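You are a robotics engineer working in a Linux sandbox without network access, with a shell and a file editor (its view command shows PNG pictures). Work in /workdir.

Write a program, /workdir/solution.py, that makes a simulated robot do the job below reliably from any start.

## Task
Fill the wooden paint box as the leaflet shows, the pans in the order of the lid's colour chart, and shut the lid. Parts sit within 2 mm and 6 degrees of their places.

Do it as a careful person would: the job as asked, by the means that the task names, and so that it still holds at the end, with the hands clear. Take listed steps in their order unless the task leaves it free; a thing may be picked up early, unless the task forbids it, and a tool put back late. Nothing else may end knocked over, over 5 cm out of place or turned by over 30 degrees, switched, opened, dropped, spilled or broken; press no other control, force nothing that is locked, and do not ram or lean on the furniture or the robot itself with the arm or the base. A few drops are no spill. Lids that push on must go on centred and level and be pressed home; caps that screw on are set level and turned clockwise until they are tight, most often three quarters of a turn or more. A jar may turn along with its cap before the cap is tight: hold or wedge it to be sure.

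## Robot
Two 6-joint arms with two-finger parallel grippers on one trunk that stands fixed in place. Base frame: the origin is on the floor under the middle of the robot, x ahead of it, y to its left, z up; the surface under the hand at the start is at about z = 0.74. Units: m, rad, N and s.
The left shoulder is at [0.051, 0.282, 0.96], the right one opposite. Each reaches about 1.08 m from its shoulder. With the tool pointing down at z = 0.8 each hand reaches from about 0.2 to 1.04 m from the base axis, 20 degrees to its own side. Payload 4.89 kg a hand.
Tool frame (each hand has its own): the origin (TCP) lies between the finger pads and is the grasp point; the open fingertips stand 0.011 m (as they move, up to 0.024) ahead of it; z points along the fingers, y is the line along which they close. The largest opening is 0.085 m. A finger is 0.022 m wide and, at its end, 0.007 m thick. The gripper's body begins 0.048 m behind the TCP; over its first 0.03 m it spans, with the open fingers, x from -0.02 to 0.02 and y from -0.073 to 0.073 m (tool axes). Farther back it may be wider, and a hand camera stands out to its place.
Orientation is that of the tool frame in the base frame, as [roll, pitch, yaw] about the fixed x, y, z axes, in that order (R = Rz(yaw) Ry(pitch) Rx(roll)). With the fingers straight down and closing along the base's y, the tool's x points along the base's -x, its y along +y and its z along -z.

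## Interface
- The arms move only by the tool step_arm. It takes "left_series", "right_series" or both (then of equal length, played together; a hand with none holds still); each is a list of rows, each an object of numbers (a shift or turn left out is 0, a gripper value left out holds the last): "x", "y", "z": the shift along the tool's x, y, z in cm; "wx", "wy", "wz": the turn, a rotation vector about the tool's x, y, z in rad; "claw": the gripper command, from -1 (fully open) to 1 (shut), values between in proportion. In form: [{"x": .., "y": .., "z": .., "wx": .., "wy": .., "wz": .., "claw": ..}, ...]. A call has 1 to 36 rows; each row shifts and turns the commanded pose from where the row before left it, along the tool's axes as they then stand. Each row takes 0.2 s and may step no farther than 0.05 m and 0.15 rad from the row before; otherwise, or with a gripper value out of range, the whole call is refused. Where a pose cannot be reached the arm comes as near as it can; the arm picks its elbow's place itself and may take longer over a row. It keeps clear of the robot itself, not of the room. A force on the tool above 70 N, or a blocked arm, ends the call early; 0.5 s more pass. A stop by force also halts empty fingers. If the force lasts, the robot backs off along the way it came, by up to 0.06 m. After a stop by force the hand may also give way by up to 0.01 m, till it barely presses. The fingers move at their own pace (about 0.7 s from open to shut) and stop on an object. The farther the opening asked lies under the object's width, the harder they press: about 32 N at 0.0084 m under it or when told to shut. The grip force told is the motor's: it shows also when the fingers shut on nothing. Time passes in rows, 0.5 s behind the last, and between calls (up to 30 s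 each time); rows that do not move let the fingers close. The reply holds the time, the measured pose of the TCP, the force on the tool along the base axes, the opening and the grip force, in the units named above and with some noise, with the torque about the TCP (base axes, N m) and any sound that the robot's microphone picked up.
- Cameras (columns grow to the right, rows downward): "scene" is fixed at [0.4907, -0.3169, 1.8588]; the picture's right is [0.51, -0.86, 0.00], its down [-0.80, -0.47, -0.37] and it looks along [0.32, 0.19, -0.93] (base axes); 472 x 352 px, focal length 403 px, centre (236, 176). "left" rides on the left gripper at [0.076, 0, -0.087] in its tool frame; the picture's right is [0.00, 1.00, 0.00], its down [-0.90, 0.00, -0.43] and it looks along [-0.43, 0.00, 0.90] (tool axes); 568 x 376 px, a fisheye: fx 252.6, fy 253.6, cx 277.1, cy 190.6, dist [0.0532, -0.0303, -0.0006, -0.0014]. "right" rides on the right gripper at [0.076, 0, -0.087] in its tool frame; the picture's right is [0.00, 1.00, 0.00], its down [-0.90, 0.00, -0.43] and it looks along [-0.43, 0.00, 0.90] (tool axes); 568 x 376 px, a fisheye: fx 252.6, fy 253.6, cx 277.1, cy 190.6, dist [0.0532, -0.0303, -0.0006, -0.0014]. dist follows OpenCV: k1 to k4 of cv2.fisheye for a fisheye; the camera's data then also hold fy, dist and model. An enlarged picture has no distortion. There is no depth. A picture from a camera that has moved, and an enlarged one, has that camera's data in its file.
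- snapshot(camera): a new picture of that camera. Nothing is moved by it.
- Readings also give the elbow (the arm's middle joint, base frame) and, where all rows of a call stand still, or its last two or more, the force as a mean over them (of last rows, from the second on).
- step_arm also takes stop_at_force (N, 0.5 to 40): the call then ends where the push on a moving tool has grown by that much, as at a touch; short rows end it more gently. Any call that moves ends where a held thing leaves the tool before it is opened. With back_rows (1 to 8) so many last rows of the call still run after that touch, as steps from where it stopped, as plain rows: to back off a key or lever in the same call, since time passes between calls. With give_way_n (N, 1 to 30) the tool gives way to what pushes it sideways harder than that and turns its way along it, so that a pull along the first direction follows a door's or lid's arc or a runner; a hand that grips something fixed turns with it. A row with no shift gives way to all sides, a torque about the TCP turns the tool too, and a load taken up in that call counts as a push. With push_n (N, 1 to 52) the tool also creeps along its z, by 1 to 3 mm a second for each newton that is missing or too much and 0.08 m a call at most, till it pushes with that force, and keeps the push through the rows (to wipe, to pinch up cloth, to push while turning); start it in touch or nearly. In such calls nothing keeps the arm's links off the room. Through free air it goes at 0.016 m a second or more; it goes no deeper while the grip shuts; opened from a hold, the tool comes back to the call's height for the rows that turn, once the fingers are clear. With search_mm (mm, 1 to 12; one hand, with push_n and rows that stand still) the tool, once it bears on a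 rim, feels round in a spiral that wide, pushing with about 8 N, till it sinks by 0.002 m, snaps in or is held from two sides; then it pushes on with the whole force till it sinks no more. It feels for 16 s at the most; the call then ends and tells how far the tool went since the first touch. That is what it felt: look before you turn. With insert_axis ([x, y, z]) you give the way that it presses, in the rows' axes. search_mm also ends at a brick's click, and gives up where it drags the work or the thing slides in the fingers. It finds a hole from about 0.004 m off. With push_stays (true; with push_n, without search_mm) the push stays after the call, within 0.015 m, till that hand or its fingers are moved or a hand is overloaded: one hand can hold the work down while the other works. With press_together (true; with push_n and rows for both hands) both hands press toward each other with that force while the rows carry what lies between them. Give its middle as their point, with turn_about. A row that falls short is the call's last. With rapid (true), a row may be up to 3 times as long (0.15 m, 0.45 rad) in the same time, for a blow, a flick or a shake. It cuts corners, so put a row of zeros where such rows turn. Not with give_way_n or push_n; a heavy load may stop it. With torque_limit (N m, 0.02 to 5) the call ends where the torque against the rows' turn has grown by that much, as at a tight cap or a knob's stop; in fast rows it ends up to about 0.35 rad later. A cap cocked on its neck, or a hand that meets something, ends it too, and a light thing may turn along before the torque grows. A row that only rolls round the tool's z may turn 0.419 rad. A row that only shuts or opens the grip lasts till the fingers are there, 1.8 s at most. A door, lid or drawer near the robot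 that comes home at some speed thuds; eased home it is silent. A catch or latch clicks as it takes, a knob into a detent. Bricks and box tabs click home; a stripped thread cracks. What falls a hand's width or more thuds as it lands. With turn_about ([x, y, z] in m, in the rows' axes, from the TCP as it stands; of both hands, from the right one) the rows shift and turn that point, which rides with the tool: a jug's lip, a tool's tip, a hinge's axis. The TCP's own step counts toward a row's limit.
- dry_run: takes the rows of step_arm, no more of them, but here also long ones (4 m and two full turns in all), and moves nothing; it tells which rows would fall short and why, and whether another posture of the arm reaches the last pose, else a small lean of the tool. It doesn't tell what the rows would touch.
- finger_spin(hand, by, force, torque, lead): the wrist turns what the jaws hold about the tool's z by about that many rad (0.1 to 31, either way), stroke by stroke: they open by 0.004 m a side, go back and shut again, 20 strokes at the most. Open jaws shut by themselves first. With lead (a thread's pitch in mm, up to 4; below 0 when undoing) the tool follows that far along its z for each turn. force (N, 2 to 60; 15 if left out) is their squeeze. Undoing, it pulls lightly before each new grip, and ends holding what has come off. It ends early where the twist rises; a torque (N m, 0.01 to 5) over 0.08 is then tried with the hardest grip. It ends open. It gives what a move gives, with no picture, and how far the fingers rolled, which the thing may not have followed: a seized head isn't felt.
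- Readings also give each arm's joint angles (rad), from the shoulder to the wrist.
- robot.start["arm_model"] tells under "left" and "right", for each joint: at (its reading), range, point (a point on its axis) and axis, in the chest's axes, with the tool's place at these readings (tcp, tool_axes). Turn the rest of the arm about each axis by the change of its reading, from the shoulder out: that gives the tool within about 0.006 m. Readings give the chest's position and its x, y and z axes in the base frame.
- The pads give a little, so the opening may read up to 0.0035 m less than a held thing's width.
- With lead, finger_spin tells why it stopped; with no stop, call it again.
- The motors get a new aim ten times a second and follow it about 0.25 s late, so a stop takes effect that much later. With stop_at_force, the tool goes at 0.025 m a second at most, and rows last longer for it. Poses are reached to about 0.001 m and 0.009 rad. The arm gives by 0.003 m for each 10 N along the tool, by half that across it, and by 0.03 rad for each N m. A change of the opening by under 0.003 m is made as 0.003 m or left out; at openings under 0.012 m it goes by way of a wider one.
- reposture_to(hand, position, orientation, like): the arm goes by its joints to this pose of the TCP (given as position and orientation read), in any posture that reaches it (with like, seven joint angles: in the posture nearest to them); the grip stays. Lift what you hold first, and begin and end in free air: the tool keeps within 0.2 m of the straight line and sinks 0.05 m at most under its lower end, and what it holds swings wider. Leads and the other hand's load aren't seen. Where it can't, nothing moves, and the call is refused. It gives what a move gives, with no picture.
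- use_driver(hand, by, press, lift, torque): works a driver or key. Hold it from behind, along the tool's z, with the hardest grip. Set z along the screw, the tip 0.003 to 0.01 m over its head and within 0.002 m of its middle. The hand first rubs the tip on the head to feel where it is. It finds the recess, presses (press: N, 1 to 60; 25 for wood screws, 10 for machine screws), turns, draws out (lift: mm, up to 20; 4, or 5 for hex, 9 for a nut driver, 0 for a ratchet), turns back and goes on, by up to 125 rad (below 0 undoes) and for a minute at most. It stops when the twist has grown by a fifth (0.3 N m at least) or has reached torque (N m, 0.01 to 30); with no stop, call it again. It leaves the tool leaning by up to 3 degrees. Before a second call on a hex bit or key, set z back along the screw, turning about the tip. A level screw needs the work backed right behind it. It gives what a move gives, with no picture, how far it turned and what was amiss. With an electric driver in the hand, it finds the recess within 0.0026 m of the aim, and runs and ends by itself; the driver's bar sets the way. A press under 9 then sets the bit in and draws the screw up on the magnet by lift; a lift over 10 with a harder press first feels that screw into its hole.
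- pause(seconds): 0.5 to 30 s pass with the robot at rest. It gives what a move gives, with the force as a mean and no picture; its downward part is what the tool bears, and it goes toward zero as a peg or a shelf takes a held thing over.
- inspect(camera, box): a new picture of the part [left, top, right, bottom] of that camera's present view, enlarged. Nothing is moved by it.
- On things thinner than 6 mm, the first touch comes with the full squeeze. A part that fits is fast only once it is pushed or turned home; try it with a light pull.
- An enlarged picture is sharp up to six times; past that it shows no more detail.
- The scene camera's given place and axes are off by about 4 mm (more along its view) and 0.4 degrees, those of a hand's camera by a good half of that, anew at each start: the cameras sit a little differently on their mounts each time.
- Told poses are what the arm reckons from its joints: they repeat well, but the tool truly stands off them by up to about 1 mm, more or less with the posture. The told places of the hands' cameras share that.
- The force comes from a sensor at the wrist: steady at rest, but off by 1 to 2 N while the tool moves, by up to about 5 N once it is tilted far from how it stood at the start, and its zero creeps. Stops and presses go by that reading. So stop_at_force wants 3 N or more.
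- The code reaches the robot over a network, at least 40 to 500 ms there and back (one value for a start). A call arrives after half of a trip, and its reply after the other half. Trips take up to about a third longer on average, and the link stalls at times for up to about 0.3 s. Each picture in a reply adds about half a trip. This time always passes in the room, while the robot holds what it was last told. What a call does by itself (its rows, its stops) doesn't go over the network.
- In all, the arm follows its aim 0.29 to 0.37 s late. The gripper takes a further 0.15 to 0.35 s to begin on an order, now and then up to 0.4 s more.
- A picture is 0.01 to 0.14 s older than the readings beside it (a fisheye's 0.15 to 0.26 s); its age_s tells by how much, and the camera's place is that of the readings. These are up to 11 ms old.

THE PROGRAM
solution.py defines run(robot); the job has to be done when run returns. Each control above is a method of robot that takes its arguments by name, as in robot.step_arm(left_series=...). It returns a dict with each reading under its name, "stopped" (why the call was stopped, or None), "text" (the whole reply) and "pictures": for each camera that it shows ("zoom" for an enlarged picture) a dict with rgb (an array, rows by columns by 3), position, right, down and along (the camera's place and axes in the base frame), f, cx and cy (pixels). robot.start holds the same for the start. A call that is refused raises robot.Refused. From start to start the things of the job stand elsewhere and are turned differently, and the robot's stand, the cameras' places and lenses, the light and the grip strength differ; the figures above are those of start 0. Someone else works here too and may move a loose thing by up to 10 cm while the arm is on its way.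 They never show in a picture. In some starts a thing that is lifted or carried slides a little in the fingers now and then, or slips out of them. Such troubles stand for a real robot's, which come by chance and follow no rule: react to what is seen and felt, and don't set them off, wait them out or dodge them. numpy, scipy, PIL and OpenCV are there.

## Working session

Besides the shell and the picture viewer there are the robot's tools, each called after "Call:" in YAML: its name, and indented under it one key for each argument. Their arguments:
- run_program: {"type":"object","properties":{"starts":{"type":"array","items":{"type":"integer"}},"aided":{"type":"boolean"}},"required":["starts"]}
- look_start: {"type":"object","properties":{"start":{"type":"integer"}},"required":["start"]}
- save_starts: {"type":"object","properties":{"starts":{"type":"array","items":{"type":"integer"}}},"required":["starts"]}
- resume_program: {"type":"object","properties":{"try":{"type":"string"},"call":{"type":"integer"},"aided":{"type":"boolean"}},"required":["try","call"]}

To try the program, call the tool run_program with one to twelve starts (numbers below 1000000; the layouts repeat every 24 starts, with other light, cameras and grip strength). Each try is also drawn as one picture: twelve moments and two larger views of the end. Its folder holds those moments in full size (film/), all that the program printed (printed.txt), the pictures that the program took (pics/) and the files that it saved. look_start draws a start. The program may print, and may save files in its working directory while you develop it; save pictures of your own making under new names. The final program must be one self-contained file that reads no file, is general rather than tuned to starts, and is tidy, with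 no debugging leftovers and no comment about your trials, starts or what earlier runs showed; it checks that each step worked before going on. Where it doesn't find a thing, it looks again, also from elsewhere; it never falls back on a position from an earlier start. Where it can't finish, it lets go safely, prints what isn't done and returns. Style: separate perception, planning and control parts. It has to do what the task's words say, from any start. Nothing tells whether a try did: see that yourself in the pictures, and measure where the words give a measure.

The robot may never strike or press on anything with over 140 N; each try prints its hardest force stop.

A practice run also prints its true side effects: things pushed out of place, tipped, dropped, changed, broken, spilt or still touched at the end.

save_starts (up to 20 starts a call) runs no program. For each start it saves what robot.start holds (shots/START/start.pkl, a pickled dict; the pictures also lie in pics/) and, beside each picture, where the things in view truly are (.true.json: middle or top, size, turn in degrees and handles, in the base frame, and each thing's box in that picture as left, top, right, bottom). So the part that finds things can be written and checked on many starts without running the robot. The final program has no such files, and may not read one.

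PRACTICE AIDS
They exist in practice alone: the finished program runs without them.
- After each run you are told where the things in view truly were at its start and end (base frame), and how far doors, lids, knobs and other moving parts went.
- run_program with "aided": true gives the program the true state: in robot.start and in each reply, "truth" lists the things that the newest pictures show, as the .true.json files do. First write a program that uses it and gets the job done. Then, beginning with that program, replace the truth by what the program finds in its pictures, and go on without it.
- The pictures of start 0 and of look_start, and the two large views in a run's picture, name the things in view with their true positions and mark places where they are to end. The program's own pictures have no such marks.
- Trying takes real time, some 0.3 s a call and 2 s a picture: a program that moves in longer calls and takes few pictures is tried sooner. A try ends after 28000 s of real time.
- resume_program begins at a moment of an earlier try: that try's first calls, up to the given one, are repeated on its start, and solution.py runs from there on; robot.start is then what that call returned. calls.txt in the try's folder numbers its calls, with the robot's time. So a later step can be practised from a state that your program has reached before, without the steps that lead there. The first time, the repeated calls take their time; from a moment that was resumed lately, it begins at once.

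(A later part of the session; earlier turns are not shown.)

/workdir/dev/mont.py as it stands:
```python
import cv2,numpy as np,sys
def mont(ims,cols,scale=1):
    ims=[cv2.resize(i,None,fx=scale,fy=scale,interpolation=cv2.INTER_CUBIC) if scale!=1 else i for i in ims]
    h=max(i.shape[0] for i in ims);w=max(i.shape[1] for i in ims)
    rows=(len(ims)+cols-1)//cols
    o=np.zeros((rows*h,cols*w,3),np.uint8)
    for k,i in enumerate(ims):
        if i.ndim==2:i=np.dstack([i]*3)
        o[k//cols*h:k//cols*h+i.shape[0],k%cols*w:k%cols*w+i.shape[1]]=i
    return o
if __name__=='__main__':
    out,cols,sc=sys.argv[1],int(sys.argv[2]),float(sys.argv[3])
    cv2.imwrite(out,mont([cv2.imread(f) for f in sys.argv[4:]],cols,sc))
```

```bash
cd /workdir; cat src/f_job.py
```

```text
# ----------------------------------------------------------------------------
# The job
# ----------------------------------------------------------------------------

class Job:
    TRIES = 24
    SQUEEZE = 9 * MM
    WELL_SEATED, STILL_SEATED = 1.7 * MM, 3 * MM

    def __init__(self, robot):
        self.robot, self.rig, self.overhead = robot, Rig(robot), Overhead(robot)
        self.world = None
        self.last_overview = None, None
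        self.unseen = None
        self.held = None
        self.shut = False

    def do(self):
        self.persist(self.survey)
        for part in self.world.parts:
            self.persist(self.bring_out, part)
        for _ in range(3):
            for part in self.world.parts:
                self.persist(self.put_in, part)
            self.persist(self.check_box)
            if all(part.seated for part in self.world.parts):
                return self.persist(self.shut_lid)
        raise Defeat("the parts don't stay in their wells")

    def persist(self, step, *arguments):
        """Repeats a step until it tells that it is done."""
        for _ in range(self.TRIES):
            try:
                self.let_go()
                if step(*arguments):
                    return
            except Setback as setback:
                print(f"Trying again: {setback}.")
        raise Defeat("a step failed time and again")

    def withdraw(self):
        """Takes the hands clear; what is still held is first lowered onto whatever is below."""
        arm = self.rig.arm
        if self.held:
            arm.feel([shift(z=TABLE - place(arm.tool)[2]) @ arm.tool], 4)
            self.release(None)
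        if self.world:
            self.rig.park(self.world)

    def undone(self):
        if self.world is None or not self.world.parts:
            return ["the box isn't filled", "the lid isn't shut"]
        return ([f"the {part.name} isn't in its place" for part in self.world.parts if not part.seated]
                + ([] if self.shut else ["the lid isn't shut"]))

    # --- Finding things ---

    def sweep(self, leaflet):
        """Views of the whole table from above."""
        views = []
        self.rig.glide("right", parked("right"))
        for side in SIDES:
            for tool in survey_poses(side, leaflet):
                self.rig.glide(side, tool)
                self.rig.arm.calibrate()
                views.append(self.rig.arm.look())
            self.rig.glide(side, parked(side))
        return views

    def survey(self):
        first = [View(picture, camera_pose(picture), white_balance(picture))
                 for picture in self.robot.start["pictures"].values()]
        views = self.sweep(find_leaflet(first))
        leaflet, box = find_leaflet(first + views), find_box(views, box_cover(LID_OPEN))
        if leaflet is None or box is None:
            raise Setback("the box or the leaflet doesn't show")
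        world = self.world = World(*table_borders(first + views), leaflet, box)
        paints = read_chart(first + views, box, world.lid) or self.read_chart()
        wells = [(f"{paint} pan", PAN, well) for paint, well in zip(paints, PAN_WELLS)]
        wells += [(kind.name, kind, well) for kind, well in OTHER_WELLS.items()]
        behind_lid = apply(box, [0, 0.16, 0])
        world.parts = [Part(name, kind, shift(*well, kind.size[2] / 2 - kind.well_depth), behind_lid)
                       for name, kind, well in wells]
        self.last_overview = box, self.box_from_above()
        self.unseen = table_cells(world)
        self.take_in(views)
        return True

    def read_chart(self):
        lid = lid_pose(self.world.box, self.world.lid)
        view = self.look_at(apply(lid, patch(0.09, 0.06, -2 * MM)), -lid[:3, 2])
        paints = view and read_chart([view], self.world.box, self.world.lid)
        self.rig.park(self.world)
        if not paints:
            raise Setback("the colour chart can't be read")
        return paints

    def look_at(self, points, facing=Z):
        """A view of these points; None if no hand gets to see them."""
        arm = self.rig.go_to_any(self.world, plan_looks(self.world, points, self.rig.tools(), facing), WIDE_OPEN)
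        return arm and arm.look()

    def take_in(self, views):
        """Notes the loose parts that show in the views, and what of the table these cover."""
        sightings = []
        for view in views:
            sightings += find_parts(view, self.world)
            self.unseen = overlooked(view, self.world, self.unseen)
        self.world.note(distinct(sightings))

    def lose(self, part, where):
        part.pose, part.seated, part.last_seen = None, False, where
        self.unseen = table_cells(self.world)

    def look_around(self, part, near):
        """Looks at a place from three sides; tells whether a part shows there, however it lies."""
        spot = np.r_[near[:2], BOX_TOP] + patch(0.01, 0.01)
        ways = heading(self.rig.arm.tool) + np.array([0, 120, 240]) * DEG
        views = [self.look_at(spot, unit(np.array([np.cos(way), np.sin(way), 1.4]))) for way in ways]
        sighting = find_fallen([view for view in views if view], self.world, part, near)
        if sighting:
            part.kind, part.pose = sighting.kind, sighting.pose
            part.seated = part.sits(inverse(self.world.box) @ part.pose, self.WELL_SEATED)
        return sighting is not None

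    def make_out(self, part, view):
        """Tells whether a part shows in a view, or on a closer look at something in it."""
        self.take_in([view])
        return part.pose is not None or any(self.look_around(part, near)
                                            for near in likely_places(view, self.world, part)[:2])

    def find_nearby(self, part):
        """Tells whether a part shows about where it was. One that was missed twice may lean on something."""
        if len(part.misses) < 2:
            view = self.look_at(np.r_[part.last_seen[:2], BOX_TOP] + patch(0.01, 0.01))
            if view and self.make_out(part, view):
                return True
        return self.look_around(part, part.last_seen)

    def find_on_table(self, part):
        """Looks from one place after another, outward from where the part was, and behind the lid."""
        for radius, lid in ((0.15, self.world.lid), (0.15, LID_UPRIGHT), (2, LID_OPEN), (2, LID_UPRIGHT)):
            cells = self.unseen[length(self.unseen - part.last_seen) < radius]
            if len(cells):
                self.swing_lid(lid)
            while len(cells):
                cell = cells[length(cells - part.last_seen).argmin()]
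                cells = cells[length(cells - cell) > 0.025]
                view = self.look_at(cell + patch(0.02, 0.02))
                if view and self.make_out(part, view):
                    return True
                cells = overlooked(view, self.world, cells) if view else cells
        return False

    def find_on_box(self, part):
        self.swing_lid(LID_OPEN)
        return any(self.look_around(part, apply(self.world.box, [x, y, 0]))
                   for x in (-0.09, 0, 0.09) for y in (-0.05, 0.05))

    def search(self, part):
        for _ in range(2):
            if self.find_nearby(part) or self.find_on_table(part) or self.find_on_box(part):
                return
            self.lose(part, part.last_seen)
        raise Defeat(f"the {part.name} is nowhere to be seen")

    def measure_box(self, views, blockers=()):
        """The box's exact pose as these views have it."""
        box = fit_box(views, self.world, blockers)
        if box is None:
            self.search_box()
            raise Setback("the box isn't where it was")
        self.world.box = shift(*place(box)[:2], BOX_TOP) @ turn(heading(box) * Z)
        return box

    def search_box(self):
        """Draws the hand back step by step until the box shows."""
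        arm = self.rig.arm
        for _ in range(3):
            arm.move([arm.tool @ shift(z=-0.05)], most_shift=0.015)
            box = self.box_in(arm.look())
            if box is not None:
                self.world.box = box
                return

    def box_in(self, view, least_support=0.6):
        """The box's pose in a view, or None. A match that is turned far round is taken for a mistake."""
        box = find_box([view], box_cover(self.world.lid, self.world.parts), least_support)
        return box if box is not None and abs(heading(inverse(self.world.box) @ box)) < 60 * DEG else None

    def box_from_above(self):
        return self.box_in(self.overhead.look_at(place(self.world.box) + patch(0.19, 0.19)))

    def watch_box(self):
        """Looks whether the box has been moved while the arm was on its way.

        The fixed camera's pose is rough, so only the change since its last sight of the box counts.
        """
        known, seen, box = self.world.box, self.box_from_above(), None
        known_then, seen_then = self.last_overview
        if seen is None or seen_then is None:
            box = self.box_in(self.rig.arm.look(), least_support=0.85)
        elif stands_elsewhere(seen, seen_then):
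            box = known_then @ inverse(seen_then) @ seen
        moved = box is not None and stands_elsewhere(box, known)
        self.world.box = box if moved else known
        if seen is not None:
            self.last_overview = self.world.box, seen
        if moved:
            raise Setback("the box has been moved")

    # --- Moving parts ---

    def bring_out(self, part):
        """Sees to it that a part lies where it can be taken while the lid is wide open."""
        if part.seated or part.pose is not None and lid_for(self.world, part) == LID_OPEN:
            return True
        self.advance(part)
        return False

    def put_in(self, part):
        if not part.seated:
            self.advance(part)
        return part.seated

    def advance(self, part):
        """Takes a part into its well, or to a place from which it can go there."""
        if part.pose is None:
            self.search(part)
            return
        lid = lid_for(self.world, part)
        if lid is None:
            self.drag_out(part)
            return
        self.swing_lid(lid)
        transfer = self.aim(part)
        self.pick(part, transfer)
        if transfer.spot is None:
            self.seat(part, transfer.seat)
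        else:
            self.set_down(transfer.spot)
        part.misses.clear()

    def drag_out(self, part):
        """Draws a part that the fingers can't get round into the open, with their tips on top of it."""
        drag, where = plan_drag(self.world, part), place(part.pose)
        if drag is None:
            self.lose(part, where)
            raise Setback(f"no hand gets at the {part.name}")
        side, tool, move = drag
        arm = self.rig.go(self.world, side, approach(tool)[0], 0)
        self.lose(part, where + move)
        arm.move([tool @ shift(z=-0.01)], most_shift=0.012)
        arm.feel([tool @ shift(z=3 * MM)], 4, most_shift=MM)
        pressed = shift(z=-1.5 * MM) @ arm.tool
        arm.feel([pressed, shift(*move) @ pressed], 15, most_shift=2 * MM)
        arm.move(approach(arm.tool)[:1], most_shift=0.012)

    def aim(self, part):
        """Brings a hand above a part and looks where exactly it lies; tells how to take it."""
        for _ in range(4):
            before, transfer = part.pose, plan_transfer(self.world, part)
            if transfer is None:
                raise Setback(f"no hand gets at the {part.name}")
            side, grasp = transfer[:2]
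            part.misses.append((side, before @ grasp.tool))
            arm = self.rig.go(self.world, side, approach(before @ grasp.tool)[0], grasp.opening)
            self.watch_box()
            part.pose = find_again(arm.look_at(part.kind), self.world, part)
            if part.pose is None:
                self.lose(part, place(before))
                raise Setback(f"the {part.name} isn't where it was")
            change = inverse(before) @ part.pose
            if (length(place(change)) < 8 * MM and abs(heading(change)) < 10 * DEG
                    and Space(self.world, side, part).just_allows(approach(part.pose @ grasp.tool), grasp.opening)):
                return transfer
            part.misses.pop()
        raise Setback(f"the {part.name} doesn't keep its place")

    def pick(self, part, transfer):
        arm, grasp, pose = self.rig.arm, transfer.grasp, part.pose
        tool, eye = pose @ grasp.tool, place(arm.tool @ arm.mount)
        arm.move([approach(tool)[0], tool @ shift(z=-0.02)], most_shift=0.015)
        if arm.feel([tool @ shift(z=-0.017), tool], 5) and length(place(arm.tool) - place(tool)) > 2 * MM:
            arm.move(approach(tool)[:1])
            self.lose(part, place(pose))
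            raise Setback(f"the fingers met something at the {part.name}")
        least_width = grasp.width if transfer.spot is None else min(part.kind.size[:2])
        arm.grip(least_width - self.SQUEEZE)
        if not least_width - 5 * MM < arm.width < grasp.width + 3 * MM:
            arm.grip(grasp.opening)
            arm.move(approach(tool)[:1])
            raise Setback(f"the fingers didn't get the {part.name}")
        way_out = lift(tool, part.kind, pose)
        part.kind, grasp = as_put_down(part.kind, grasp)
        part.pose, self.held = None, Hold(part, grasp, pose, eye, arm.tool)
        arm.move(way_out, most_shift=0.015)

    def carry(self, target):
        """Carries the held part to above its target."""
        part, grasp = self.held[:2]
        hover = descent(target @ grasp.tool, part.kind.size[2])[0]
        load = part_block(part.kind, inverse(grasp.tool))
        return self.rig.go(self.world, self.rig.arm.side, hover, grasp.width, load)

    def release(self, pose):
        part, self.held, arm = self.held.part, None, self.rig.arm
        arm.grip(release_opening(arm.width + MM))
        part.pose = pose
        arm.move([shift(z=part.kind.size[2] + HOVER) @ arm.tool], most_shift=0.012)

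    def set_down(self, spot):
        arm, tool = self.carry(spot), spot @ self.held.grasp.tool
        hover = arm.tool
        arm.feel([shift(z=0.02) @ tool, shift(z=-0.5 * MM) @ tool], 4, most_shift=3 * MM)
        if place(arm.tool)[2] > place(tool)[2] + 0.011:
            arm.move([hover])
            self.take_in([arm.look()])
            raise Setback("something lies where the part was to go")
        self.release(spot)

    def insert(self, seat):
        """Lowers the held part from above its well into it, which may drag the box; tells whether it went in."""
        arm, kind = self.rig.arm, self.held.part.kind
        views, hover = arm.look_at(kind), arm.tool
        box = self.measure_box(views, [part_block(kind, hover @ self.held.in_hand()).grown(2 * MM)])
        held = fit_held(views, kind, self.held.in_hand(place(box)[2] - BOX_TOP))
        if held is None:
            raise Setback(f"the {self.held.part.name} doesn't show between the fingers")
        home, mouth = (box @ shift(z=up) @ seat @ inverse(held) for up in (0, kind.well_depth))
        home = shift(z=max(place(box)[2] + 0.5 * MM - lowest_point(home, arm.width), -0.5 * MM)) @ home
        arm.move([shift(z=0.012) @ mouth, shift(z=4 * MM) @ mouth], most_shift=8 * MM)
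        arm.feel([shift(z=3 * MM) @ mouth, home], 8, most_shift=2 * MM)
        if kind is not BRUSH and place(arm.tool)[2] > place(home)[2] + 1.6 * MM:
            arm.wiggle_down()
        x, y, above = place(arm.tool) - place(home)
        if above < 2.5 * MM:
            self.world.box = shift(x, y) @ self.world.box
            return True
        arm.move([shift(z=0.01) @ arm.tool, shift(z=3 * MM) @ hover], most_shift=0.012)
        return False

    def seat(self, part, seat):
        arm = self.carry(self.world.box @ seat)
        if not any(self.insert(seat) for _ in range(2)):
            raise Setback(f"the {part.name} doesn't go into its well")
        self.release(self.world.box @ seat)
        views = arm.look_at(part.kind)
        pose = fit_seated(views, self.world, self.measure_box(views), part)
        part.seated = part.sits(pose, self.WELL_SEATED)
        if pose is None:
            self.lose(part, place(part.pose))
        if not part.seated:
            raise Setback(f"the {part.name} doesn't sit well")

    def let_go(self):
        """Puts down on the table what the hand still holds."""
        if self.held is None:
            return
        (part, grasp), arm = self.held[:2], self.rig.arm
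        arm.grip(0)
        if arm.width < 5 * MM:
            self.held = None
            return self.lose(part, arm.shortly_before())
        spot = plan_spot(self.world, part, arm.side, grasp, arm.tool @ inverse(grasp.tool))
        if spot is None:
            raise Setback(f"there is no room to put the {part.name} down")
        self.set_down(spot)

    # --- The box and its lid ---

    def check_box(self):
        """Looks whether every part still sits in its well."""
        view = self.look_at(apply(self.world.box, patch(0.11, 0.07, 0.01)))
        if view is None:
            raise Setback("no hand gets a look into the box")
        box = self.measure_box([view])
        for part in self.world.parts:
            if not part.sits(fit_seated([view], self.world, box, part), self.STILL_SEATED):
                self.lose(part, place(box @ part.seat))
        return True

    def lead_lid(self, goal):
        """Leads the lid by its free edge, held loosely between the fingers."""
        swing = next(plan_swings(self.world, goal), None)
        if swing is None:
            raise Setback("no hand gets at the lid")
        arm = self.rig.go(self.world, swing.side, swing.tools[0], swing.widths[0])
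        self.watch_box()
        arm.move([swing.tools[0], swing.tools[1] @ shift(z=-0.03)], most_shift=0.015)
        blocked = arm.feel(swing.tools[1:-1], 10, swing.widths[1:-1], 8 * MM)
        arm.move([arm.tool @ shift(z=-STAND_OFF)], most_shift=8 * MM)
        self.robot.pause(seconds=2)
        angle = lid_angle(arm.look(), self.world.box, self.world.lid if blocked else goal)
        self.world.lid = goal if angle is None else angle
        if blocked:
            raise Setback("the lid doesn't give way")

    def swing_lid(self, goal):
        if abs(self.world.lid - goal) > 5 * DEG:
            self.lead_lid(goal)
        if abs(self.world.lid - goal) > 5 * DEG:
            raise Setback("the lid doesn't stand as it should")

    def shut_lid(self):
        self.swing_lid(0)
        top = apply(self.world.box, [0, -0.06, 2 * LID.half[2]])
        arm = self.rig.go_to_any(self.world, plan_presses(self.world, top, self.rig.tools()), 0)
        if arm is None:
            raise Setback("no hand gets at the lid")
        above = arm.tool
        gap = lowest_point(above, 0) - top[2]
        arm.feel([shift(z=-gap - 4 * MM) @ above], 6, most_shift=2 * MM)
        self.shut = lowest_point(arm.tool, 0) < top[2] + 2.5 * MM
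        arm.move([above])
        return self.shut


def run(robot):
    """Does the job. Whatever ends it, the hands let go and come clear, and what isn't done is told."""
    job = Job(robot)
    for step in (job.do, job.withdraw):
        try:
            step()
        except Exception as trouble:
            print(f"Giving up: {trouble} ({type(trouble).__name__}).")
    print("Not done: " + "; ".join(job.undone()) + "." if job.undone() else "The box is filled and shut.")
```

```bash
cd /workdir; cat src/c_perception.py
```

```text
# ----------------------------------------------------------------------------
# Perception
# ----------------------------------------------------------------------------

class View:
    """A picture together with the camera that took it."""

    def __init__(self, picture, pose, balance, tool=None, hand=()):
        self.pose, self.eye, self.tool, self.hand = pose, place(pose), tool, list(hand)
        self.focal = np.array([picture["f"], picture.get("fy", picture["f"])])
        self.centre = np.array([picture["cx"], picture["cy"]])
        self.fisheye = picture["dist"] if picture.get("model") == "fisheye" else None
        self.rgb = (picture["rgb"] * balance).astype(np.float32)
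        self.size = np.array(self.rgb.shape[1::-1])
        most, least = self.rgb.max(axis=2), self.rgb.min(axis=2)
        red, blue = self.rgb[..., 0], self.rgb[..., 2]
        self.channels = {"light": most, "white": 2 * least - most, "warm": 60 * (red - blue) / (red + blue + 10)}

    def without_hand(self):
        """The same view, for things that lie against the fingers and aren't hidden by them."""
        view = copy.copy(self)
        view.hand = []
        return view

    def project(self, points):
        local = (points - self.eye) @ self.pose[:3, :3]
        radius = length(local[..., :2]) + 1e-12
        angle = np.minimum(np.arctan2(radius, local[..., 2]), 1.5)
        if self.fisheye is None:
            spread = np.tan(angle)
        else:
            spread = angle * np.polyval([*self.fisheye[::-1], 1], angle ** 2)
        return self.centre + self.focal * local[..., :2] * (spread / radius)[..., None]

    def frames(self, points):
        """Tells for each point whether it lies within the picture."""
        pixels = self.project(points)
        inside = ((pixels > 2) & (pixels < self.size - 3)).all(axis=-1)
        return inside if self.fisheye is None else inside & (length((pixels - self.centre) / self.focal) < 1.08)

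    def sees(self, points, blockers=()):
        """Tells for each point whether it lies within the picture and isn't hidden."""
        seen = self.frames(points)
        for block in [*self.hand, *blockers]:
            seen[seen] = ~block.hides(self.eye, points[seen])
        return seen

    def sample(self, image, points):
        pixels = self.project(points).astype(np.float32)
        return cv2.remap(image, pixels[..., 0], pixels[..., 1], cv2.INTER_LINEAR,
                         borderMode=cv2.BORDER_REPLICATE)

    def colour(self, points):
        return np.median(self.sample(self.rgb, points[None])[0], axis=0)

    def pixel_size(self, points):
        return length(points - self.eye) / self.focal[0]


def camera_pose(picture):
    axes = np.column_stack([picture["right"], picture["down"], picture["along"]])
    return frame(Rotation.from_matrix(axes).as_matrix(), picture["position"])


def white_balance(picture):
    """Gains that make the grey of the table and the walls neutral."""
    rgb = picture["rgb"].reshape(-1, 3).astype(float)
    grey = np.median(rgb[(rgb.min(axis=1) > 0.65 * rgb.max(axis=1)) & (rgb.min(axis=1) > 50)], axis=0)
    return grey.mean() / grey


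# --- Outlines: the edges that a thing shows to an eye, in the thing's frame ---

# Points on edges, the edges' directions and the side that is darker in the channel.
# The form is "step", "either" (a step one way or the other) or "ridge" (a bright line).
Edges = namedtuple("Edges", "points along darker channel form")


def edges(pieces, channel, form="step"):
    return Edges(*(np.concatenate(column) for column in zip(*pieces)), channel, form)


def line(start, end, darker, spacing=1.5 * MM):
    start, end = np.array(start, float), np.array(end, float)
    count = max(2, round(length(end - start) / spacing))
    points = start + np.outer((np.arange(count) + 0.5) / count, end - start)
    return points, np.tile(unit(end - start), (count, 1)), np.tile(darker, (count, 1))


def rectangle_sides(half_x, half_y, corner=2.5 * MM):
    """Start, end and outward direction of each side, short of the corners."""
    for s in (-1, 1):
        yield np.array([s * half_x, corner - half_y, 0]), np.array([s * half_x, half_y - corner, 0]), s * X
        yield np.array([corner - half_x, s * half_y, 0]), np.array([half_x - corner, s * half_y, 0]), s * Y


def circle(centre, radius, count=48):
    angles = np.arange(count) * 2 * np.pi / count
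    outward = np.column_stack([np.cos(angles), np.sin(angles), 0 * angles])
    return centre + radius * outward, np.cross(Z, outward), -outward


def placed(outline, pose):
    """The outline of a thing that stands at this pose within another."""
    axes = pose[:3, :3].T
    return lambda eye: [group._replace(points=apply(pose, group.points), along=group.along @ axes,
                                       darker=group.darker @ axes) for group in outline(apply(inverse(pose), eye))]


def box_outline(eye):
    mouths = [(well, 14.8 * MM, 20.8 * MM) for well in PAN_WELLS]
    mouths += [(OTHER_WELLS[WAX], 22.9 * MM, 13.9 * MM), (OTHER_WELLS[BRUSH], 88.5 * MM, 9.3 * MM)]
    pieces = [line(a + [*well, 0], b + [*well, 0], -out, 4 * MM)
              for well, half_x, half_y in mouths for a, b, out in rectangle_sides(half_x, half_y)]
    pieces += [line(a, b, out, 3 * MM) for a, b, out in rectangle_sides(*BOX.half[:2]) if out[1] <= 0]
    pieces.append(circle([*OTHER_WELLS[CUP], 0], 23.8 * MM, 36))
    return [edges(pieces, "light")]


def lid_outline(eye):
    """In a frame on the hinge: the edges along which the lid stands out from what is behind it."""
    lid, pieces = LID.moved(shift(y=-LID.half[1])), []
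    for face, other in ((-Y, Z), (-Y, -Z), (X, Z), (X, -Z), (-X, Z), (-X, -Z)):
        middle = place(lid.pose) + (face + other) * lid.half
        if ((eye - middle) @ face) * ((eye - middle) @ other) < 0:
            half = np.cross(face, other) * (lid.half - 5 * MM)
            pieces.append(line(middle - half, middle + half, -unit(face + other), 4 * MM))
    return [edges(pieces, "white")]


def foot_edges(kind, eye, rounding):
    """The lower edges of those upright faces of a part that the eye sees well."""
    half = np.array(kind.size) / 2
    return [rounded_edge(a - half[2] * Z, b - half[2] * Z, out, -Z, rounding, eye)
            for a, b, out in rectangle_sides(*half[:2]) if unit(eye - a) @ out > 0.15]


def rounded_edge(start, end, face, other_face, radius, eye):
    """The line along which a rounded edge between two faces bounds the thing for the eye."""
    grazed = unit(np.cross(end - start, eye - start))
    grazed *= np.sign(grazed @ (face + other_face))
    inset = radius * (grazed - face - other_face)
    return line(start + inset, end + inset, grazed)


def pan_outline(eye):
    half_x, half_y, top = np.array(PAN.size) / 2
    paint = [line(a + top * Z, b + top * Z, -out)
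             for a, b, out in rectangle_sides(half_x - 1.35 * MM, half_y - 1.35 * MM, 1.5 * MM)]
    rim = [line(a + top * Z, b + top * Z, out) for a, b, out in rectangle_sides(half_x, half_y) if (eye - a) @ out < 0]
    return [edges(paint, "white"), edges(rim + foot_edges(PAN, eye, 0.5 * MM), "white")]


def wax_outline(eye):
    half_x, half_y, top = np.array(WAX.size) / 2
    rounding = 1.8 * MM
    upper = [rounded_edge(a + top * Z, b + top * Z, out, Z, rounding, eye)
             for a, b, out in rectangle_sides(half_x, half_y) if unit(eye - a) @ out <= 0.15]
    return [edges(upper + foot_edges(WAX, eye, rounding), "white")]


def cup_outline(eye):
    radius, _, top = np.array(CUP.size) / 2
    points, along, inward = circle((1.2 * MM - top) * Z, radius - MM)
    at_rim = points + (eye - points) * (top - points[:, 2:]) / (eye[2] - points[:, 2:])
    shown = length(at_rim[:, :2]) < radius - 3 * MM
    return [edges([circle(top * Z, radius - 0.5 * MM, 72)], "light", "ridge"),
            edges([(points[shown], along[shown], -inward[shown])], "light", "either")]


def brush_outline(eye):
    across = unit(np.cross(eye, X))
    up = np.cross(X, across)

    def sides(profile, spacing):
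        return [line((x0 * X + s * r0 * across) * MM, (x1 * X + s * r1 * across) * MM, -s * across, spacing)
                for (x0, r0), (x1, r1) in zip(profile, profile[1:]) for s in (-1, 1)]

    def band(x, radius, darker):
        middle = (x * X + radius * up) * MM
        return line(middle - 2 * MM * across, middle + 2 * MM * across, darker, 0.4 * MM)

    handle = sides([(-78, 7), (22, 7)], 5 * MM)
    hair = sides([(60, 4.65), (66, 4.95), (72, 4.35), (78, 2.85), (82, 1.45)], 1.5 * MM)
    ferrule = [band(34, 5, -X), band(58, 4.2, X)]
    butt = band(-85, 5 if eye[0] > -0.085 else -5, X)
    return [edges(handle, "light"), edges(hair + ferrule, "white"), edges([butt], "light")]


def face_outline(kind, eye):
    """The white face that a tipped part turns up."""
    half_x, half_y, top = np.array(kind.size) / 2 - 0.4 * MM
    return [edges([line(a + top * Z, b + top * Z, out) for a, b, out in rectangle_sides(half_x, half_y)], "white")]


def finger_outline(width):
    tip, pieces = tip_reach(width), []
    for s in (-1, 1):
        y = s * (width / 2 - 0.1 * MM)
        pieces += [line([-5 * MM, y, tip], [5 * MM, y, tip], -Z, 0.5 * MM),
                   line([-0.011, y, tip - 0.006], [-0.011, y, tip - 0.03], X, MM),
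                   line([0.0101, y + s * MM, tip - 0.0021], [0.0101, y + s * 5 * MM, tip - 0.0021], -Z, 0.3 * MM)]
    return [edges(pieces, "light")]


def leaflet_outline(eye):
    sheet = turn(-SHEET_SLOPE * Y) @ shift(SHEET_HEIGHT / 2)
    return [edges([line(apply(sheet, a), apply(sheet, b), sheet[:3, :3] @ out, 8 * MM)
                   for a, b, out in rectangle_sides(SHEET_HEIGHT / 2, SHEET_WIDTH / 2)], "light")]


OUTLINES = {PAN: pan_outline, WAX: wax_outline, CUP: cup_outline, BRUSH: brush_outline}
OUTLINES.update({kind: functools.partial(face_outline, kind) for kinds in TIPPED.values() for kind in kinds})


def upper_outline(kind):
    """What shows of a part's outline in a well too, which hides its foot and is as dark as the brush."""
    def outline(eye):
        groups = OUTLINES[kind](eye)
        if kind is BRUSH:
            return [groups[0]._replace(channel="warm"), *groups[1:]]
        return [Edges(*(column[(group.points[:, 2] > 0) | (kind is CUP)] for column in group[:3]), *group[3:])
                for group in groups]
    return outline


# --- Fitting an outline to a picture ---

# support: the share of the visible outline that lies on edges; shown: the share that is visible.
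Fit = namedtuple("Fit", "pose support shown")


def find_edges(view, pose, group, reach, blockers):
    """For each visible point: the point, the way across its edge, and how far off the picture's edge is."""
    points = apply(pose, group.points)
    seen = view.sees(points, blockers)
    if not seen.any():
        return np.empty((0, 3)), np.empty((0, 3)), np.empty(0)
    points, axes = points[seen], pose[:3, :3]
    across = unit(np.cross(group.along[seen] @ axes.T, points - view.eye))
    across *= np.sign((across * (group.darker[seen] @ axes.T)).sum(axis=1))[:, None]
    step = np.median(view.pixel_size(points)) / 2
    reach = max(reach, 3 * step)
    count = int(reach / step) + 4
    offsets = np.arange(-count, count + 1) * step
    probes = points[:, None] + offsets[:, None] * across[:, None]
    profile = view.sample(view.channels[group.channel], probes)
    if group.form == "ridge":
        sigma = max(1.5, 0.35 * MM / step)
        strength = -gaussian_filter1d(profile, sigma, axis=1, order=2, mode="nearest") * sigma ** 2
    else:
        strength = -gaussian_filter1d(profile, 1.5, axis=1, order=1, mode="nearest")
    if group.form == "either":
        strength = np.abs(strength)
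    strength /= view.sample(view.channels["light"], probes).mean(axis=1, keepdims=True) + 20
    before, here, after = strength[:, :-2], strength[:, 1:-1], strength[:, 2:]
    peaks = np.where((here >= before) & (here > after) & (here > 0.012), here, 0)
    best = (np.arange(len(points)),
            (np.sqrt(peaks) * np.exp(-0.5 * (offsets[1:-1] / reach) ** 2)).argmax(axis=1))
    bend = np.minimum(before[best] - 2 * here[best] + after[best], -1e-9)
    found = offsets[1:-1][best[1]] + step * (before[best] - after[best]) / (2 * bend)
    return group.points[seen], across @ axes, np.where(peaks[best] > 0, found, np.nan)


def fit(views, outline, guess, slack, reach, blockers=()):
    """Moves an outline from the guess onto the pictures' edges, which are within reach of it.

    slack is how far the guess may be off: along, then about, each of the thing's axes.
    """
    stiffness = 1 / (np.array(slack) + 1e-6) ** 2
    pixel = max(view.pixel_size(place(guess)) for view in views)
    tolerance = max(0.45 * MM, 1.4 * pixel)
    moved, pose = np.zeros(6), guess
    for span in (*np.geomspace(reach, 1.5 * tolerance, 4), 1.5 * tolerance):
        groups = [(view, group) for view in views for group in outline(apply(inverse(pose), view.eye))]
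        found = [find_edges(view, pose, group, span, blockers) for view, group in groups]
        points, across, offsets = (np.concatenate(column) for column in zip(*found))
        valid = np.isfinite(offsets)
        if valid.sum() < 8:
            return Fit(guess, 0.0, 0.0)
        slopes = np.hstack([across, np.cross(points, across)])[valid]
        change = np.zeros(6)
        for scale in np.geomspace(2 * span, max(span / 3, tolerance), 6):
            errors = offsets[valid] - slopes @ change
            weighted = slopes.T / (tolerance * (1 + (errors / scale) ** 2)) ** 2
            change = np.linalg.solve(weighted @ slopes + np.diag(stiffness),
                                     weighted @ offsets[valid] - stiffness * moved)
        moved += change
        pose = pose @ shift(*change[:3]) @ turn(change[3:])
    return Fit(pose, (np.abs(errors) < tolerance).sum() / len(points),
               len(points) / sum(len(group.points) for _, group in groups))


def fit_raised(views, kind, guess, slack, reach, blockers):
    """Fits a part that may lie in a well or on other things. The brush may also reach out over the table."""
    outlines = [upper_outline(kind)] + [brush_outline] * (kind is BRUSH)
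    return max((fit(views, outline, guess, slack, reach, blockers) for outline in outlines),
               key=lambda found: found.support)


def level_slack(distance, angle):
    return distance, distance, 0, 0, 0, angle


def free_slack(distance, angle):
    return (distance,) * 3 + (angle,) * 3


# --- Searching a plane for an outline ---

class Plan:
    """A picture redrawn on a square of a plane, as if seen from straight above that."""

    def __init__(self, view, plane, radius, cell, blockers=()):
        self.plane, self.cell = plane, cell
        count = cv2.getOptimalDFTSize(int(2 * radius / cell))
        steps = (np.arange(count) - count / 2) * cell
        self.points = apply(plane, steps[:, None, None] * X + steps[None, :, None] * Y)
        coarse = view.sees(self.points[1::3, 1::3], blockers).astype(np.float32)
< truncated lines 321-416 >
...= (np.tanh((inner - outer) / 25) * seen).sum(axis=1)
                count += seen.sum(axis=1)
            best = (total / count).argmax()
            choices.append(((total / count)[best], *origins[best, :2], angle))
        return max(choices)

    _, x, y, angle = best_of(np.arange(0.8, 1.15, 0.015), np.arange(-0.7, 0.5, 0.02),
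                             np.arange(-20, 21, 5) * DEG, 0.012)
    near = np.arange(-0.02, 0.021, 0.004)
    score, x, y, angle = best_of(x + near, y + near, angle + np.arange(-4, 5) * DEG, 0.005)
    return shift(x, y, TABLE) @ turn(angle * Z) if score > 0.3 else None


def find_box(views, cover, least_support=0.6):
    """The pose of the open box, anywhere in the views; None if it doesn't show."""
    fits, slack = [], level_slack(0.01, 3 * DEG)
    for view in views:
        plan = Plan(view, footprint(view, BOX_TOP), 0.4, 2.5 * MM)
        rivals = [fit([view], box_outline, guess, slack, 4 * MM, [block.moved(guess) for block in cover])
                  for _, guess in plan.matches(box_outline(None), 2 * np.pi, 0.08, 4)]
        best = max(rivals, key=lambda found: found.support * (found.shown > 0.15), default=None)
        if best and best.support > least_support and best.shown > 0.3:
            fits.append((best.support * best.shown / view.pixel_size(place(best.pose)), best.pose))
    return max(fits, key=lambda entry: entry[0])[1] if fits else None


def fit_box(views, world, blockers=()):
    """The exact pose of the box near where it is known to stand; None if it isn't there."""
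    contents = [placed(OUTLINES[part.kind], part.seat) for part in world.parts if part.seated and part.kind is PAN]
    blockers = [*blockers, world.lid_block(), *(block.grown(-MM) for block in world.part_blocks())]

    def outline(eye):
        return [group for each in (box_outline, *contents) for group in each(eye)]

    slack = 5 * MM, 5 * MM, 0.5 * MM, 0.1 * DEG, 0.1 * DEG, 2 * DEG
    found = max((fit(views, outline, world.box, slack, reach, blockers) for reach in (2 * MM, 6 * MM)),
                key=lambda found: found.support)
    return found.pose if found.support > 0.55 else None


def lid_angle(view, box, expected):
    """How far the lid stands open; None if it doesn't show.

    The box has the outline of a shut lid, so of angles that fit alike the wider one counts.
    The expected angle tells the lid's edge from the seam that runs close beside it.
    """
    def opening(found):
        return -turn_vector(inverse(hinge) @ found.pose)[0]

    hinge = box @ shift(y=BOX.half[1])
    fits = [fit([view], lid_outline, hinge @ turn(-angle * DEG * X), (MM, MM, 0, 5 * DEG, 0, 0.5 * DEG), 7 * MM)
            for angle in range(0, 131, 5)]
    best = max(fits, key=lambda found: found.support * min(found.shown / 0.3, 1) + 0.2 * opening(found))
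    alike = [opening(found) for found in fits
             if abs(opening(found) - opening(best)) < 6 * DEG and found.support > max(best.support - 0.15, 0.5)]
    return min(alike, key=lambda angle: abs(angle - expected), default=None)


def chart_colours(views, box, angle):
    """The colour of each spot of the lid's chart, lit so that the card is white; NaN where none is seen."""
    lid = lid_pose(box, angle)
    colours, sharpness = np.full((len(PAN_WELLS), 3), np.nan), np.zeros(len(PAN_WELLS))
    for i, (x, y) in enumerate(PAN_WELLS):
        spot = apply(lid @ shift(x, -y, CHART_DEPTH), patch(5 * MM, 9 * MM))
        card = apply(lid @ shift(x, -0.017, CHART_DEPTH), patch(8 * MM, 4 * MM))
        for view in views:
            facing = unit(spot[12] - view.eye) @ lid[:3, 2]
            detail = facing / view.pixel_size(spot[12])
            if facing > 0.4 and detail > sharpness[i] and view.sees(np.vstack([spot, card])).all():
                colours[i], sharpness[i] = view.colour(spot) * 235 / (view.colour(card).mean() + 1), detail
    return colours


def paint_distances(colour):
    """How unlike each of the paints a colour is; its lightness counts for little."""
    def features(rgb):
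        rgb = np.asarray(rgb, float) + 4
        return np.r_[rgb / rgb.sum(), 0.12 * np.log(rgb.max())]
    return np.array([length(features(colour) - features(paint)) for paint in PAINTS.values()])


def read_chart(views, box, angle):
    """The names of the paints in the order of the wells; None if the chart can't be read."""
    colours = chart_colours(views, box, angle)
    if np.isnan(colours).any():
        return None
    distances = np.array([paint_distances(colour) for colour in colours])
    spots, paints = linear_sum_assignment(distances)
    return [list(PAINTS)[i] for i in paints] if distances[spots, paints].mean() < 0.12 else None


# --- The parts ---

Sighting = namedtuple("Sighting", "name kind pose quality")


def identify(views, kind, pose):
    """The name of the part that shows at this pose; None if it doesn't look like one of its kind."""
    def colour(points):
        points = apply(pose, points)
        return max(views, key=lambda view: view.frames(points).sum()).colour(points)

    def border(outward, z):
        sides = rectangle_sides(half_x + outward, half_y + outward)
        return np.vstack([line(a, b, out)[0] for a, b, out in sides]) + z * Z

    half_x, half_y, top = np.array(kind.size) / 2
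    ground = colour(border(0.012, 0))
    if kind is PAN:
        white, paint = colour(border(-0.7 * MM, top)), colour(patch(7 * MM, 12 * MM, top))
        paint *= 215 / max(white.max(), 1.8 * ground.min(), 1)
        distances, grey = paint_distances(paint), paint.max() > 72 and paint.min() > 0.75 * paint.max()
        if distances.min() < 0.16 and not grey and white.min() > max(0.45 * white.max(), 0.7 * ground.min()):
            return list(PAINTS)[distances.argmin()] + " pan"
    elif kind is WAX or kind.righted:
        face = colour(patch(0.7 * half_x, 0.6 * half_y, top))
        if face.min() > 0.75 * face.max() and face.min() > 1.3 * ground.min():
            return kind.name
    elif kind is CUP:
        inside = colour(patch(13 * MM, 13 * MM, top))
        if inside.min() > 0.65 * inside.max() and inside.max() > 0.45 * ground.max():
            return kind.name
    else:
        handle, ferrule, hair = (colour((patch(along, across, 3) + x * X) * MM)
                                 for x, along, across in ((0, 25, 5), (46, 8, 3.5), (67, 4, 2)))
        if hair[0] > 1.6 * hair[2] and ferrule.min() > 1.3 * handle.min() and handle[0] < 1.3 * handle[2] + 6:
            return kind.name
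    return None


def matches_on(view, kind, floor, radius, blockers, most):
    """The scores and poses of what looks like a part of this kind standing on a plane."""
    groups = OUTLINES[kind](10 * Z)[:3 if kind is BRUSH else 1]
    rise = groups[0].points[:, 2].mean()
    cell = np.clip(view.pixel_size(place(floor)), MM, 1.5 * MM) * (1.7 if kind is BRUSH else 1)
    plan = Plan(view, floor @ shift(z=kind.size[2] / 2 + rise), radius + kind.size[0] / 2, cell, blockers)
    return [(score, pose @ shift(z=-rise)) for score, pose in plan.matches(groups, kind.period, 0.3, most)]


def sightings_at(views, kind, guesses, blockers, least_support):
    """The parts of a kind that show near these poses."""
    slack = level_slack(4 * MM, 8 * DEG * (kind is not CUP))
    for guess in guesses:
        if lies_flat(kind, guess):
            found = fit(views, OUTLINES[kind], guess, slack, 2.5 * MM, blockers)
        else:
            found = fit_raised(views, kind, guess, slack, 2.5 * MM, blockers)
        name = identify(views, kind, found.pose) if found.support > least_support and found.shown > 0.4 else None
        if name:
            quality = found.support ** 2 * found.shown / (views[0].pixel_size(place(found.pose)) + MM)
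            yield Sighting(name, kind, found.pose, quality)


def find_parts(view, world):
    """The parts that a view shows standing on the table. The shiny cup matches poorly but fits well."""
    floor, radius, blockers = footprint(view, TABLE), min(0.3, 1.1 * (view.eye[2] - TABLE)), world.blockers()
    for kind in KINDS:
        least_score, least_support = (0.5, 0.75) if kind is CUP else (0.79, 0.45)
        matches = matches_on(view, kind, floor, radius, blockers, 14 if kind is PAN else 8)
        guesses = [pose for score, pose in matches if score > least_score]
        yield from sightings_at([view], kind, guesses, blockers, least_support)


def find_again(views, world, part):
    """The exact pose of a part that lies about where it was; None if it doesn't."""
    kind, blockers = part.kind, world.tall_blocks()
    floor = part.pose @ shift(z=-kind.size[2] / 2)
    guesses = [pose for view in views for _, pose in matches_on(view, kind, floor, 0.035, blockers, 5)]
    for sighting in distinct(sightings_at(views, kind, [part.pose] + guesses, blockers, 0.55)):
        if sighting.name in (part.name, kind.name):
            return nearest_alike(kind, sighting.pose, part.pose)
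    return None


def may_be(view, world, part, kind, pose):
    """Tells whether what shows at this pose may be the part, lying in this way, and is no other known part."""
    return (0 < place(pose)[2] - TABLE < 0.055
            and all(block.distance(place(pose)) > 3 * MM for block in world.part_blocks(part))
            and identify([view], kind, pose) in (part.name, kind.name))


def guesses_for(view, world, part, kind, floor, radius):
    """The scores and poses of what may be the part, lying in this way on a plane."""
    return [(score, pose) for score, pose in matches_on(view, kind, floor, radius, world.tall_blocks(), 12)
            if may_be(view, world, part, kind, pose)]


def likely_places(view, world, part):
    """Places at which a view may show the part, tipped over or lying on the box."""
    found = []
    for kind, height in itertools.product(part.ways_to_lie(), (TABLE, BOX_TOP)):
        guesses = guesses_for(view, world, part, kind, footprint(view, height), 0.2)
        found += [Sighting(None, kind, pose, score) for score, pose in guesses if score > 0.79]
    return [place(sighting.pose) for sighting in distinct(found)]


def fit_fallen(views, world, part, near, kind, tilts):
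    """The best fit of the part as of this kind, at any height and about so tilted, in views from several sides."""
    guesses, fits = [], []
    for view, lean, height in itertools.product(views, tilts, (-0.015, 0, 0.015, 0.03, 0.045)):
        floor = shift(*near[:2], TABLE) @ turn(lean) @ shift(z=height)
        if unit(view.eye - place(floor)) @ floor[:3, 2] > 0.6:
            guesses += guesses_for(view, world, part, kind, floor, 0.07)
    blockers = world.tall_blocks() + [block.grown(-MM) for block in world.part_blocks(part)]
    for _, guess in sorted(guesses, key=lambda guess: -guess[0] - 0.05 * is_level(guess[1]))[:40]:
        facing = [view for view in views if unit(view.eye - place(guess)) @ guess[:3, 2] > 0.3]
        tilt = 0 if is_level(guess) else 20 * DEG
        slack = 8 * MM, 8 * MM, 8 * MM, tilt * (kind is not BRUSH), tilt, 12 * DEG * (kind is not CUP)
        if len(facing) > 1:
            found = fit_raised(facing, kind, guess, slack, 5 * MM, blockers)
            if (found.shown > 0.5 and part_block(kind, found.pose).corners()[:, 2].min() > TABLE - 5 * MM
                    and any(may_be(view, world, part, kind, found.pose) for view in facing)):
                fits.append(found)
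    return max(fits, key=lambda found: found.support + 0.04 * is_level(found.pose), default=Fit(None, 0, 0))


def paint_toward_x(views, kind, pose):
    """The pose of a tipped part, turned so that its paint, if that is on one of its sides, is toward x."""
    both = pose, pose @ turn(np.pi * Z)
    view, shown = max(itertools.product(views, (0, 1)),
                      key=lambda choice: unit(choice[0].eye - place(pose)) @ both[choice[1]][:3, 0])
    side = view.colour(apply(both[shown] @ turn(np.pi / 2 * Y), patch(6 * MM, 8 * MM, kind.size[0] / 2)))
    top = view.colour(apply(pose, patch(4 * MM, 8 * MM, kind.size[2] / 2)))
    return both[shown if side.min() ** 2 < 0.12 * side.max() * top.min() else 1 - shown]


def find_fallen(views, world, part, near):
    """A sighting of the part near a place, however it lies; None if it doesn't show."""
    best, askew = None, leans(8) if part.kind is BRUSH else leans(15, 30, 45)
    for tilts, kind in itertools.product((leans(), askew), part.ways_to_lie()):
        found = fit_fallen(views, world, part, near, kind, tilts)
        if found.support > max(best.quality if best else 0, 0.85 if kind.righted else 0.6):
            pose = paint_toward_x(views, kind, found.pose) if kind.righted else found.pose
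            best = Sighting(part.name, kind, settled(kind, pose), found.support)
        if found.support > 0.95:
            break
    return best


def distinct(sightings):
    """The best sighting of each part and at each place."""
    kept = []
    for sighting in sorted(sightings, key=lambda sighting: -sighting.quality):
        if all(sighting.name != other.name and length(place(sighting.pose) - place(other.pose)) > 0.018
               for other in kept):
            kept.append(sighting)
    return kept


def fit_held(views, kind, expected):
    """The pose in the tool's frame of the held part, which may have slid down; None if it doesn't show.

    Few edges tell where the brush lies lengthwise, so for that these views and the expected pose count alike.
    """
    def fit_from(slide):
        found = fit(bare, OUTLINES[kind], tool @ expected @ shift(z=-slide), slack, 2.5 * MM)
        return found._replace(support=found.support - 10 * slide)

    bare, tool = [view.without_hand() for view in views], views[0].tool
    slack = 0.1 * MM, 0.1 * MM, 3 * MM, 0, 0.5 * DEG, 2 * DEG * (kind is not CUP)
    best = max(map(fit_from, (0, 3 * MM, 6 * MM)), key=lambda found: found.support)
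    pose = best.pose
    if kind is BRUSH:
        free = fit(bare, brush_outline, pose, (3 * MM, *slack[1:]), 2.5 * MM).pose
        pose = shift(*place(free - pose) / 2) @ pose
    return inverse(tool) @ pose if best.support > 0.4 else None


def fit_seated(views, world, box, part):
    """The pose in the box's frame of a part that lies level in or near its well; None if it doesn't show so."""
    blockers = [world.lid_block(), *(block.grown(-MM) for block in world.part_blocks(part))]
    slack = level_slack(3 * MM, 3 * MM / max(part.kind.size) * (part.kind is not CUP))
    found = fit(views, upper_outline(part.kind), box @ part.seat, slack, 2.5 * MM, blockers)
    return inverse(box) @ found.pose if found.support > 0.55 else None


def overlooked(view, world, cells):
    """Those of the places on the table at which the view wouldn't show a part well."""
    around = cells[:, None] + 0.018 * np.array([X, -X, Y, -Y])
    shown = view.sees(around, world.tall_blocks()).all(axis=1)
    return cells[~(shown & (view.pixel_size(cells) < 1.8 * MM) & (unit(view.eye - cells)[:, 2] > 0.55))]
```

```bash
cd /workdir; sed -n 60,100p runs/025_start2027/calls.txt; P=runs/025_start2027/pics; python dev/mont.py /tmp/m.png 4 0.6 $P/035_zoom.png $P/039_left.png $P/041_left.png $P/045_left.png $P/050_right.png $P/053_zoom.png $P/059_right.png $P/063_zoom.png $P/064_zoom.png $P/076_right.png $P/079_zoom.png $P/080_right.png $P/086_right.png $P/089_zoom.png $P/090_zoom.png $P/103_zoom.png $P/104_right.png $P/110_right.png $P/113_zoom.png $P/114_zoom.png $P/126_zoom.png $P/127_zoom.png $P/133_zoom.png; ls $P | grep png | sed -n 40,70p | tr '\n' ' '
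```

```text
60 186.4 s step_arm
61 186.5 s snapshot
62 207.1 s step_arm
63 207.2 s inspect
64 207.8 s snapshot
65 210.1 s step_arm
66 213.5 s step_arm
67 215.9 s step_arm
68 218.5 s pause
69 218.6 s snapshot
70 227.2 s step_arm
71 229.1 s step_arm
72 229.2 s inspect
73 229.7 s inspect
74 231.6 s step_arm
75 233.8 s step_arm
76 236.0 s step_arm
77 238.2 s step_arm
78 246.5 s step_arm
79 249.7 s step_arm
80 251.0 s step_arm
81 252.8 s step_arm
82 259.6 s step_arm
83 259.6 s inspect
84 260.1 s snapshot
85 262.1 s step_arm
86 270.4 s step_arm
87 272.8 s step_arm
88 275.4 s pause
89 275.5 s snapshot
90 281.1 s step_arm
91 286.8 s step_arm
92 286.9 s inspect
93 287.5 s inspect
94 289.5 s step_arm
95 291.7 s step_arm
96 293.2 s step_arm
97 295.4 s step_arm
98 299.8 s step_arm
99 303.2 s step_arm
100 304.8 s step_arm
133_zoom.png 140_zoom.png 143_zoom.png 146_zoom.png 147_zoom.png 154_zoom.png 160_zoom.png 163_zoom.png 164_zoom.png 171_zoom.png 176_zoom.png 178_zoom.png 179_zoom.png 186_zoom.png 191_zoom.png 195_zoom.png 196_zoom.png 202_zoom.png 207_zoom.png 211_zoom.png 212_zoom.png 218_zoom.png 224_zoom.png 236_zoom.png 237_zoom.png 243_zoom.png 249_zoom.png 261_zoom.png 262_zoom.png 268_zoom.png 274_zoom.png 
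```

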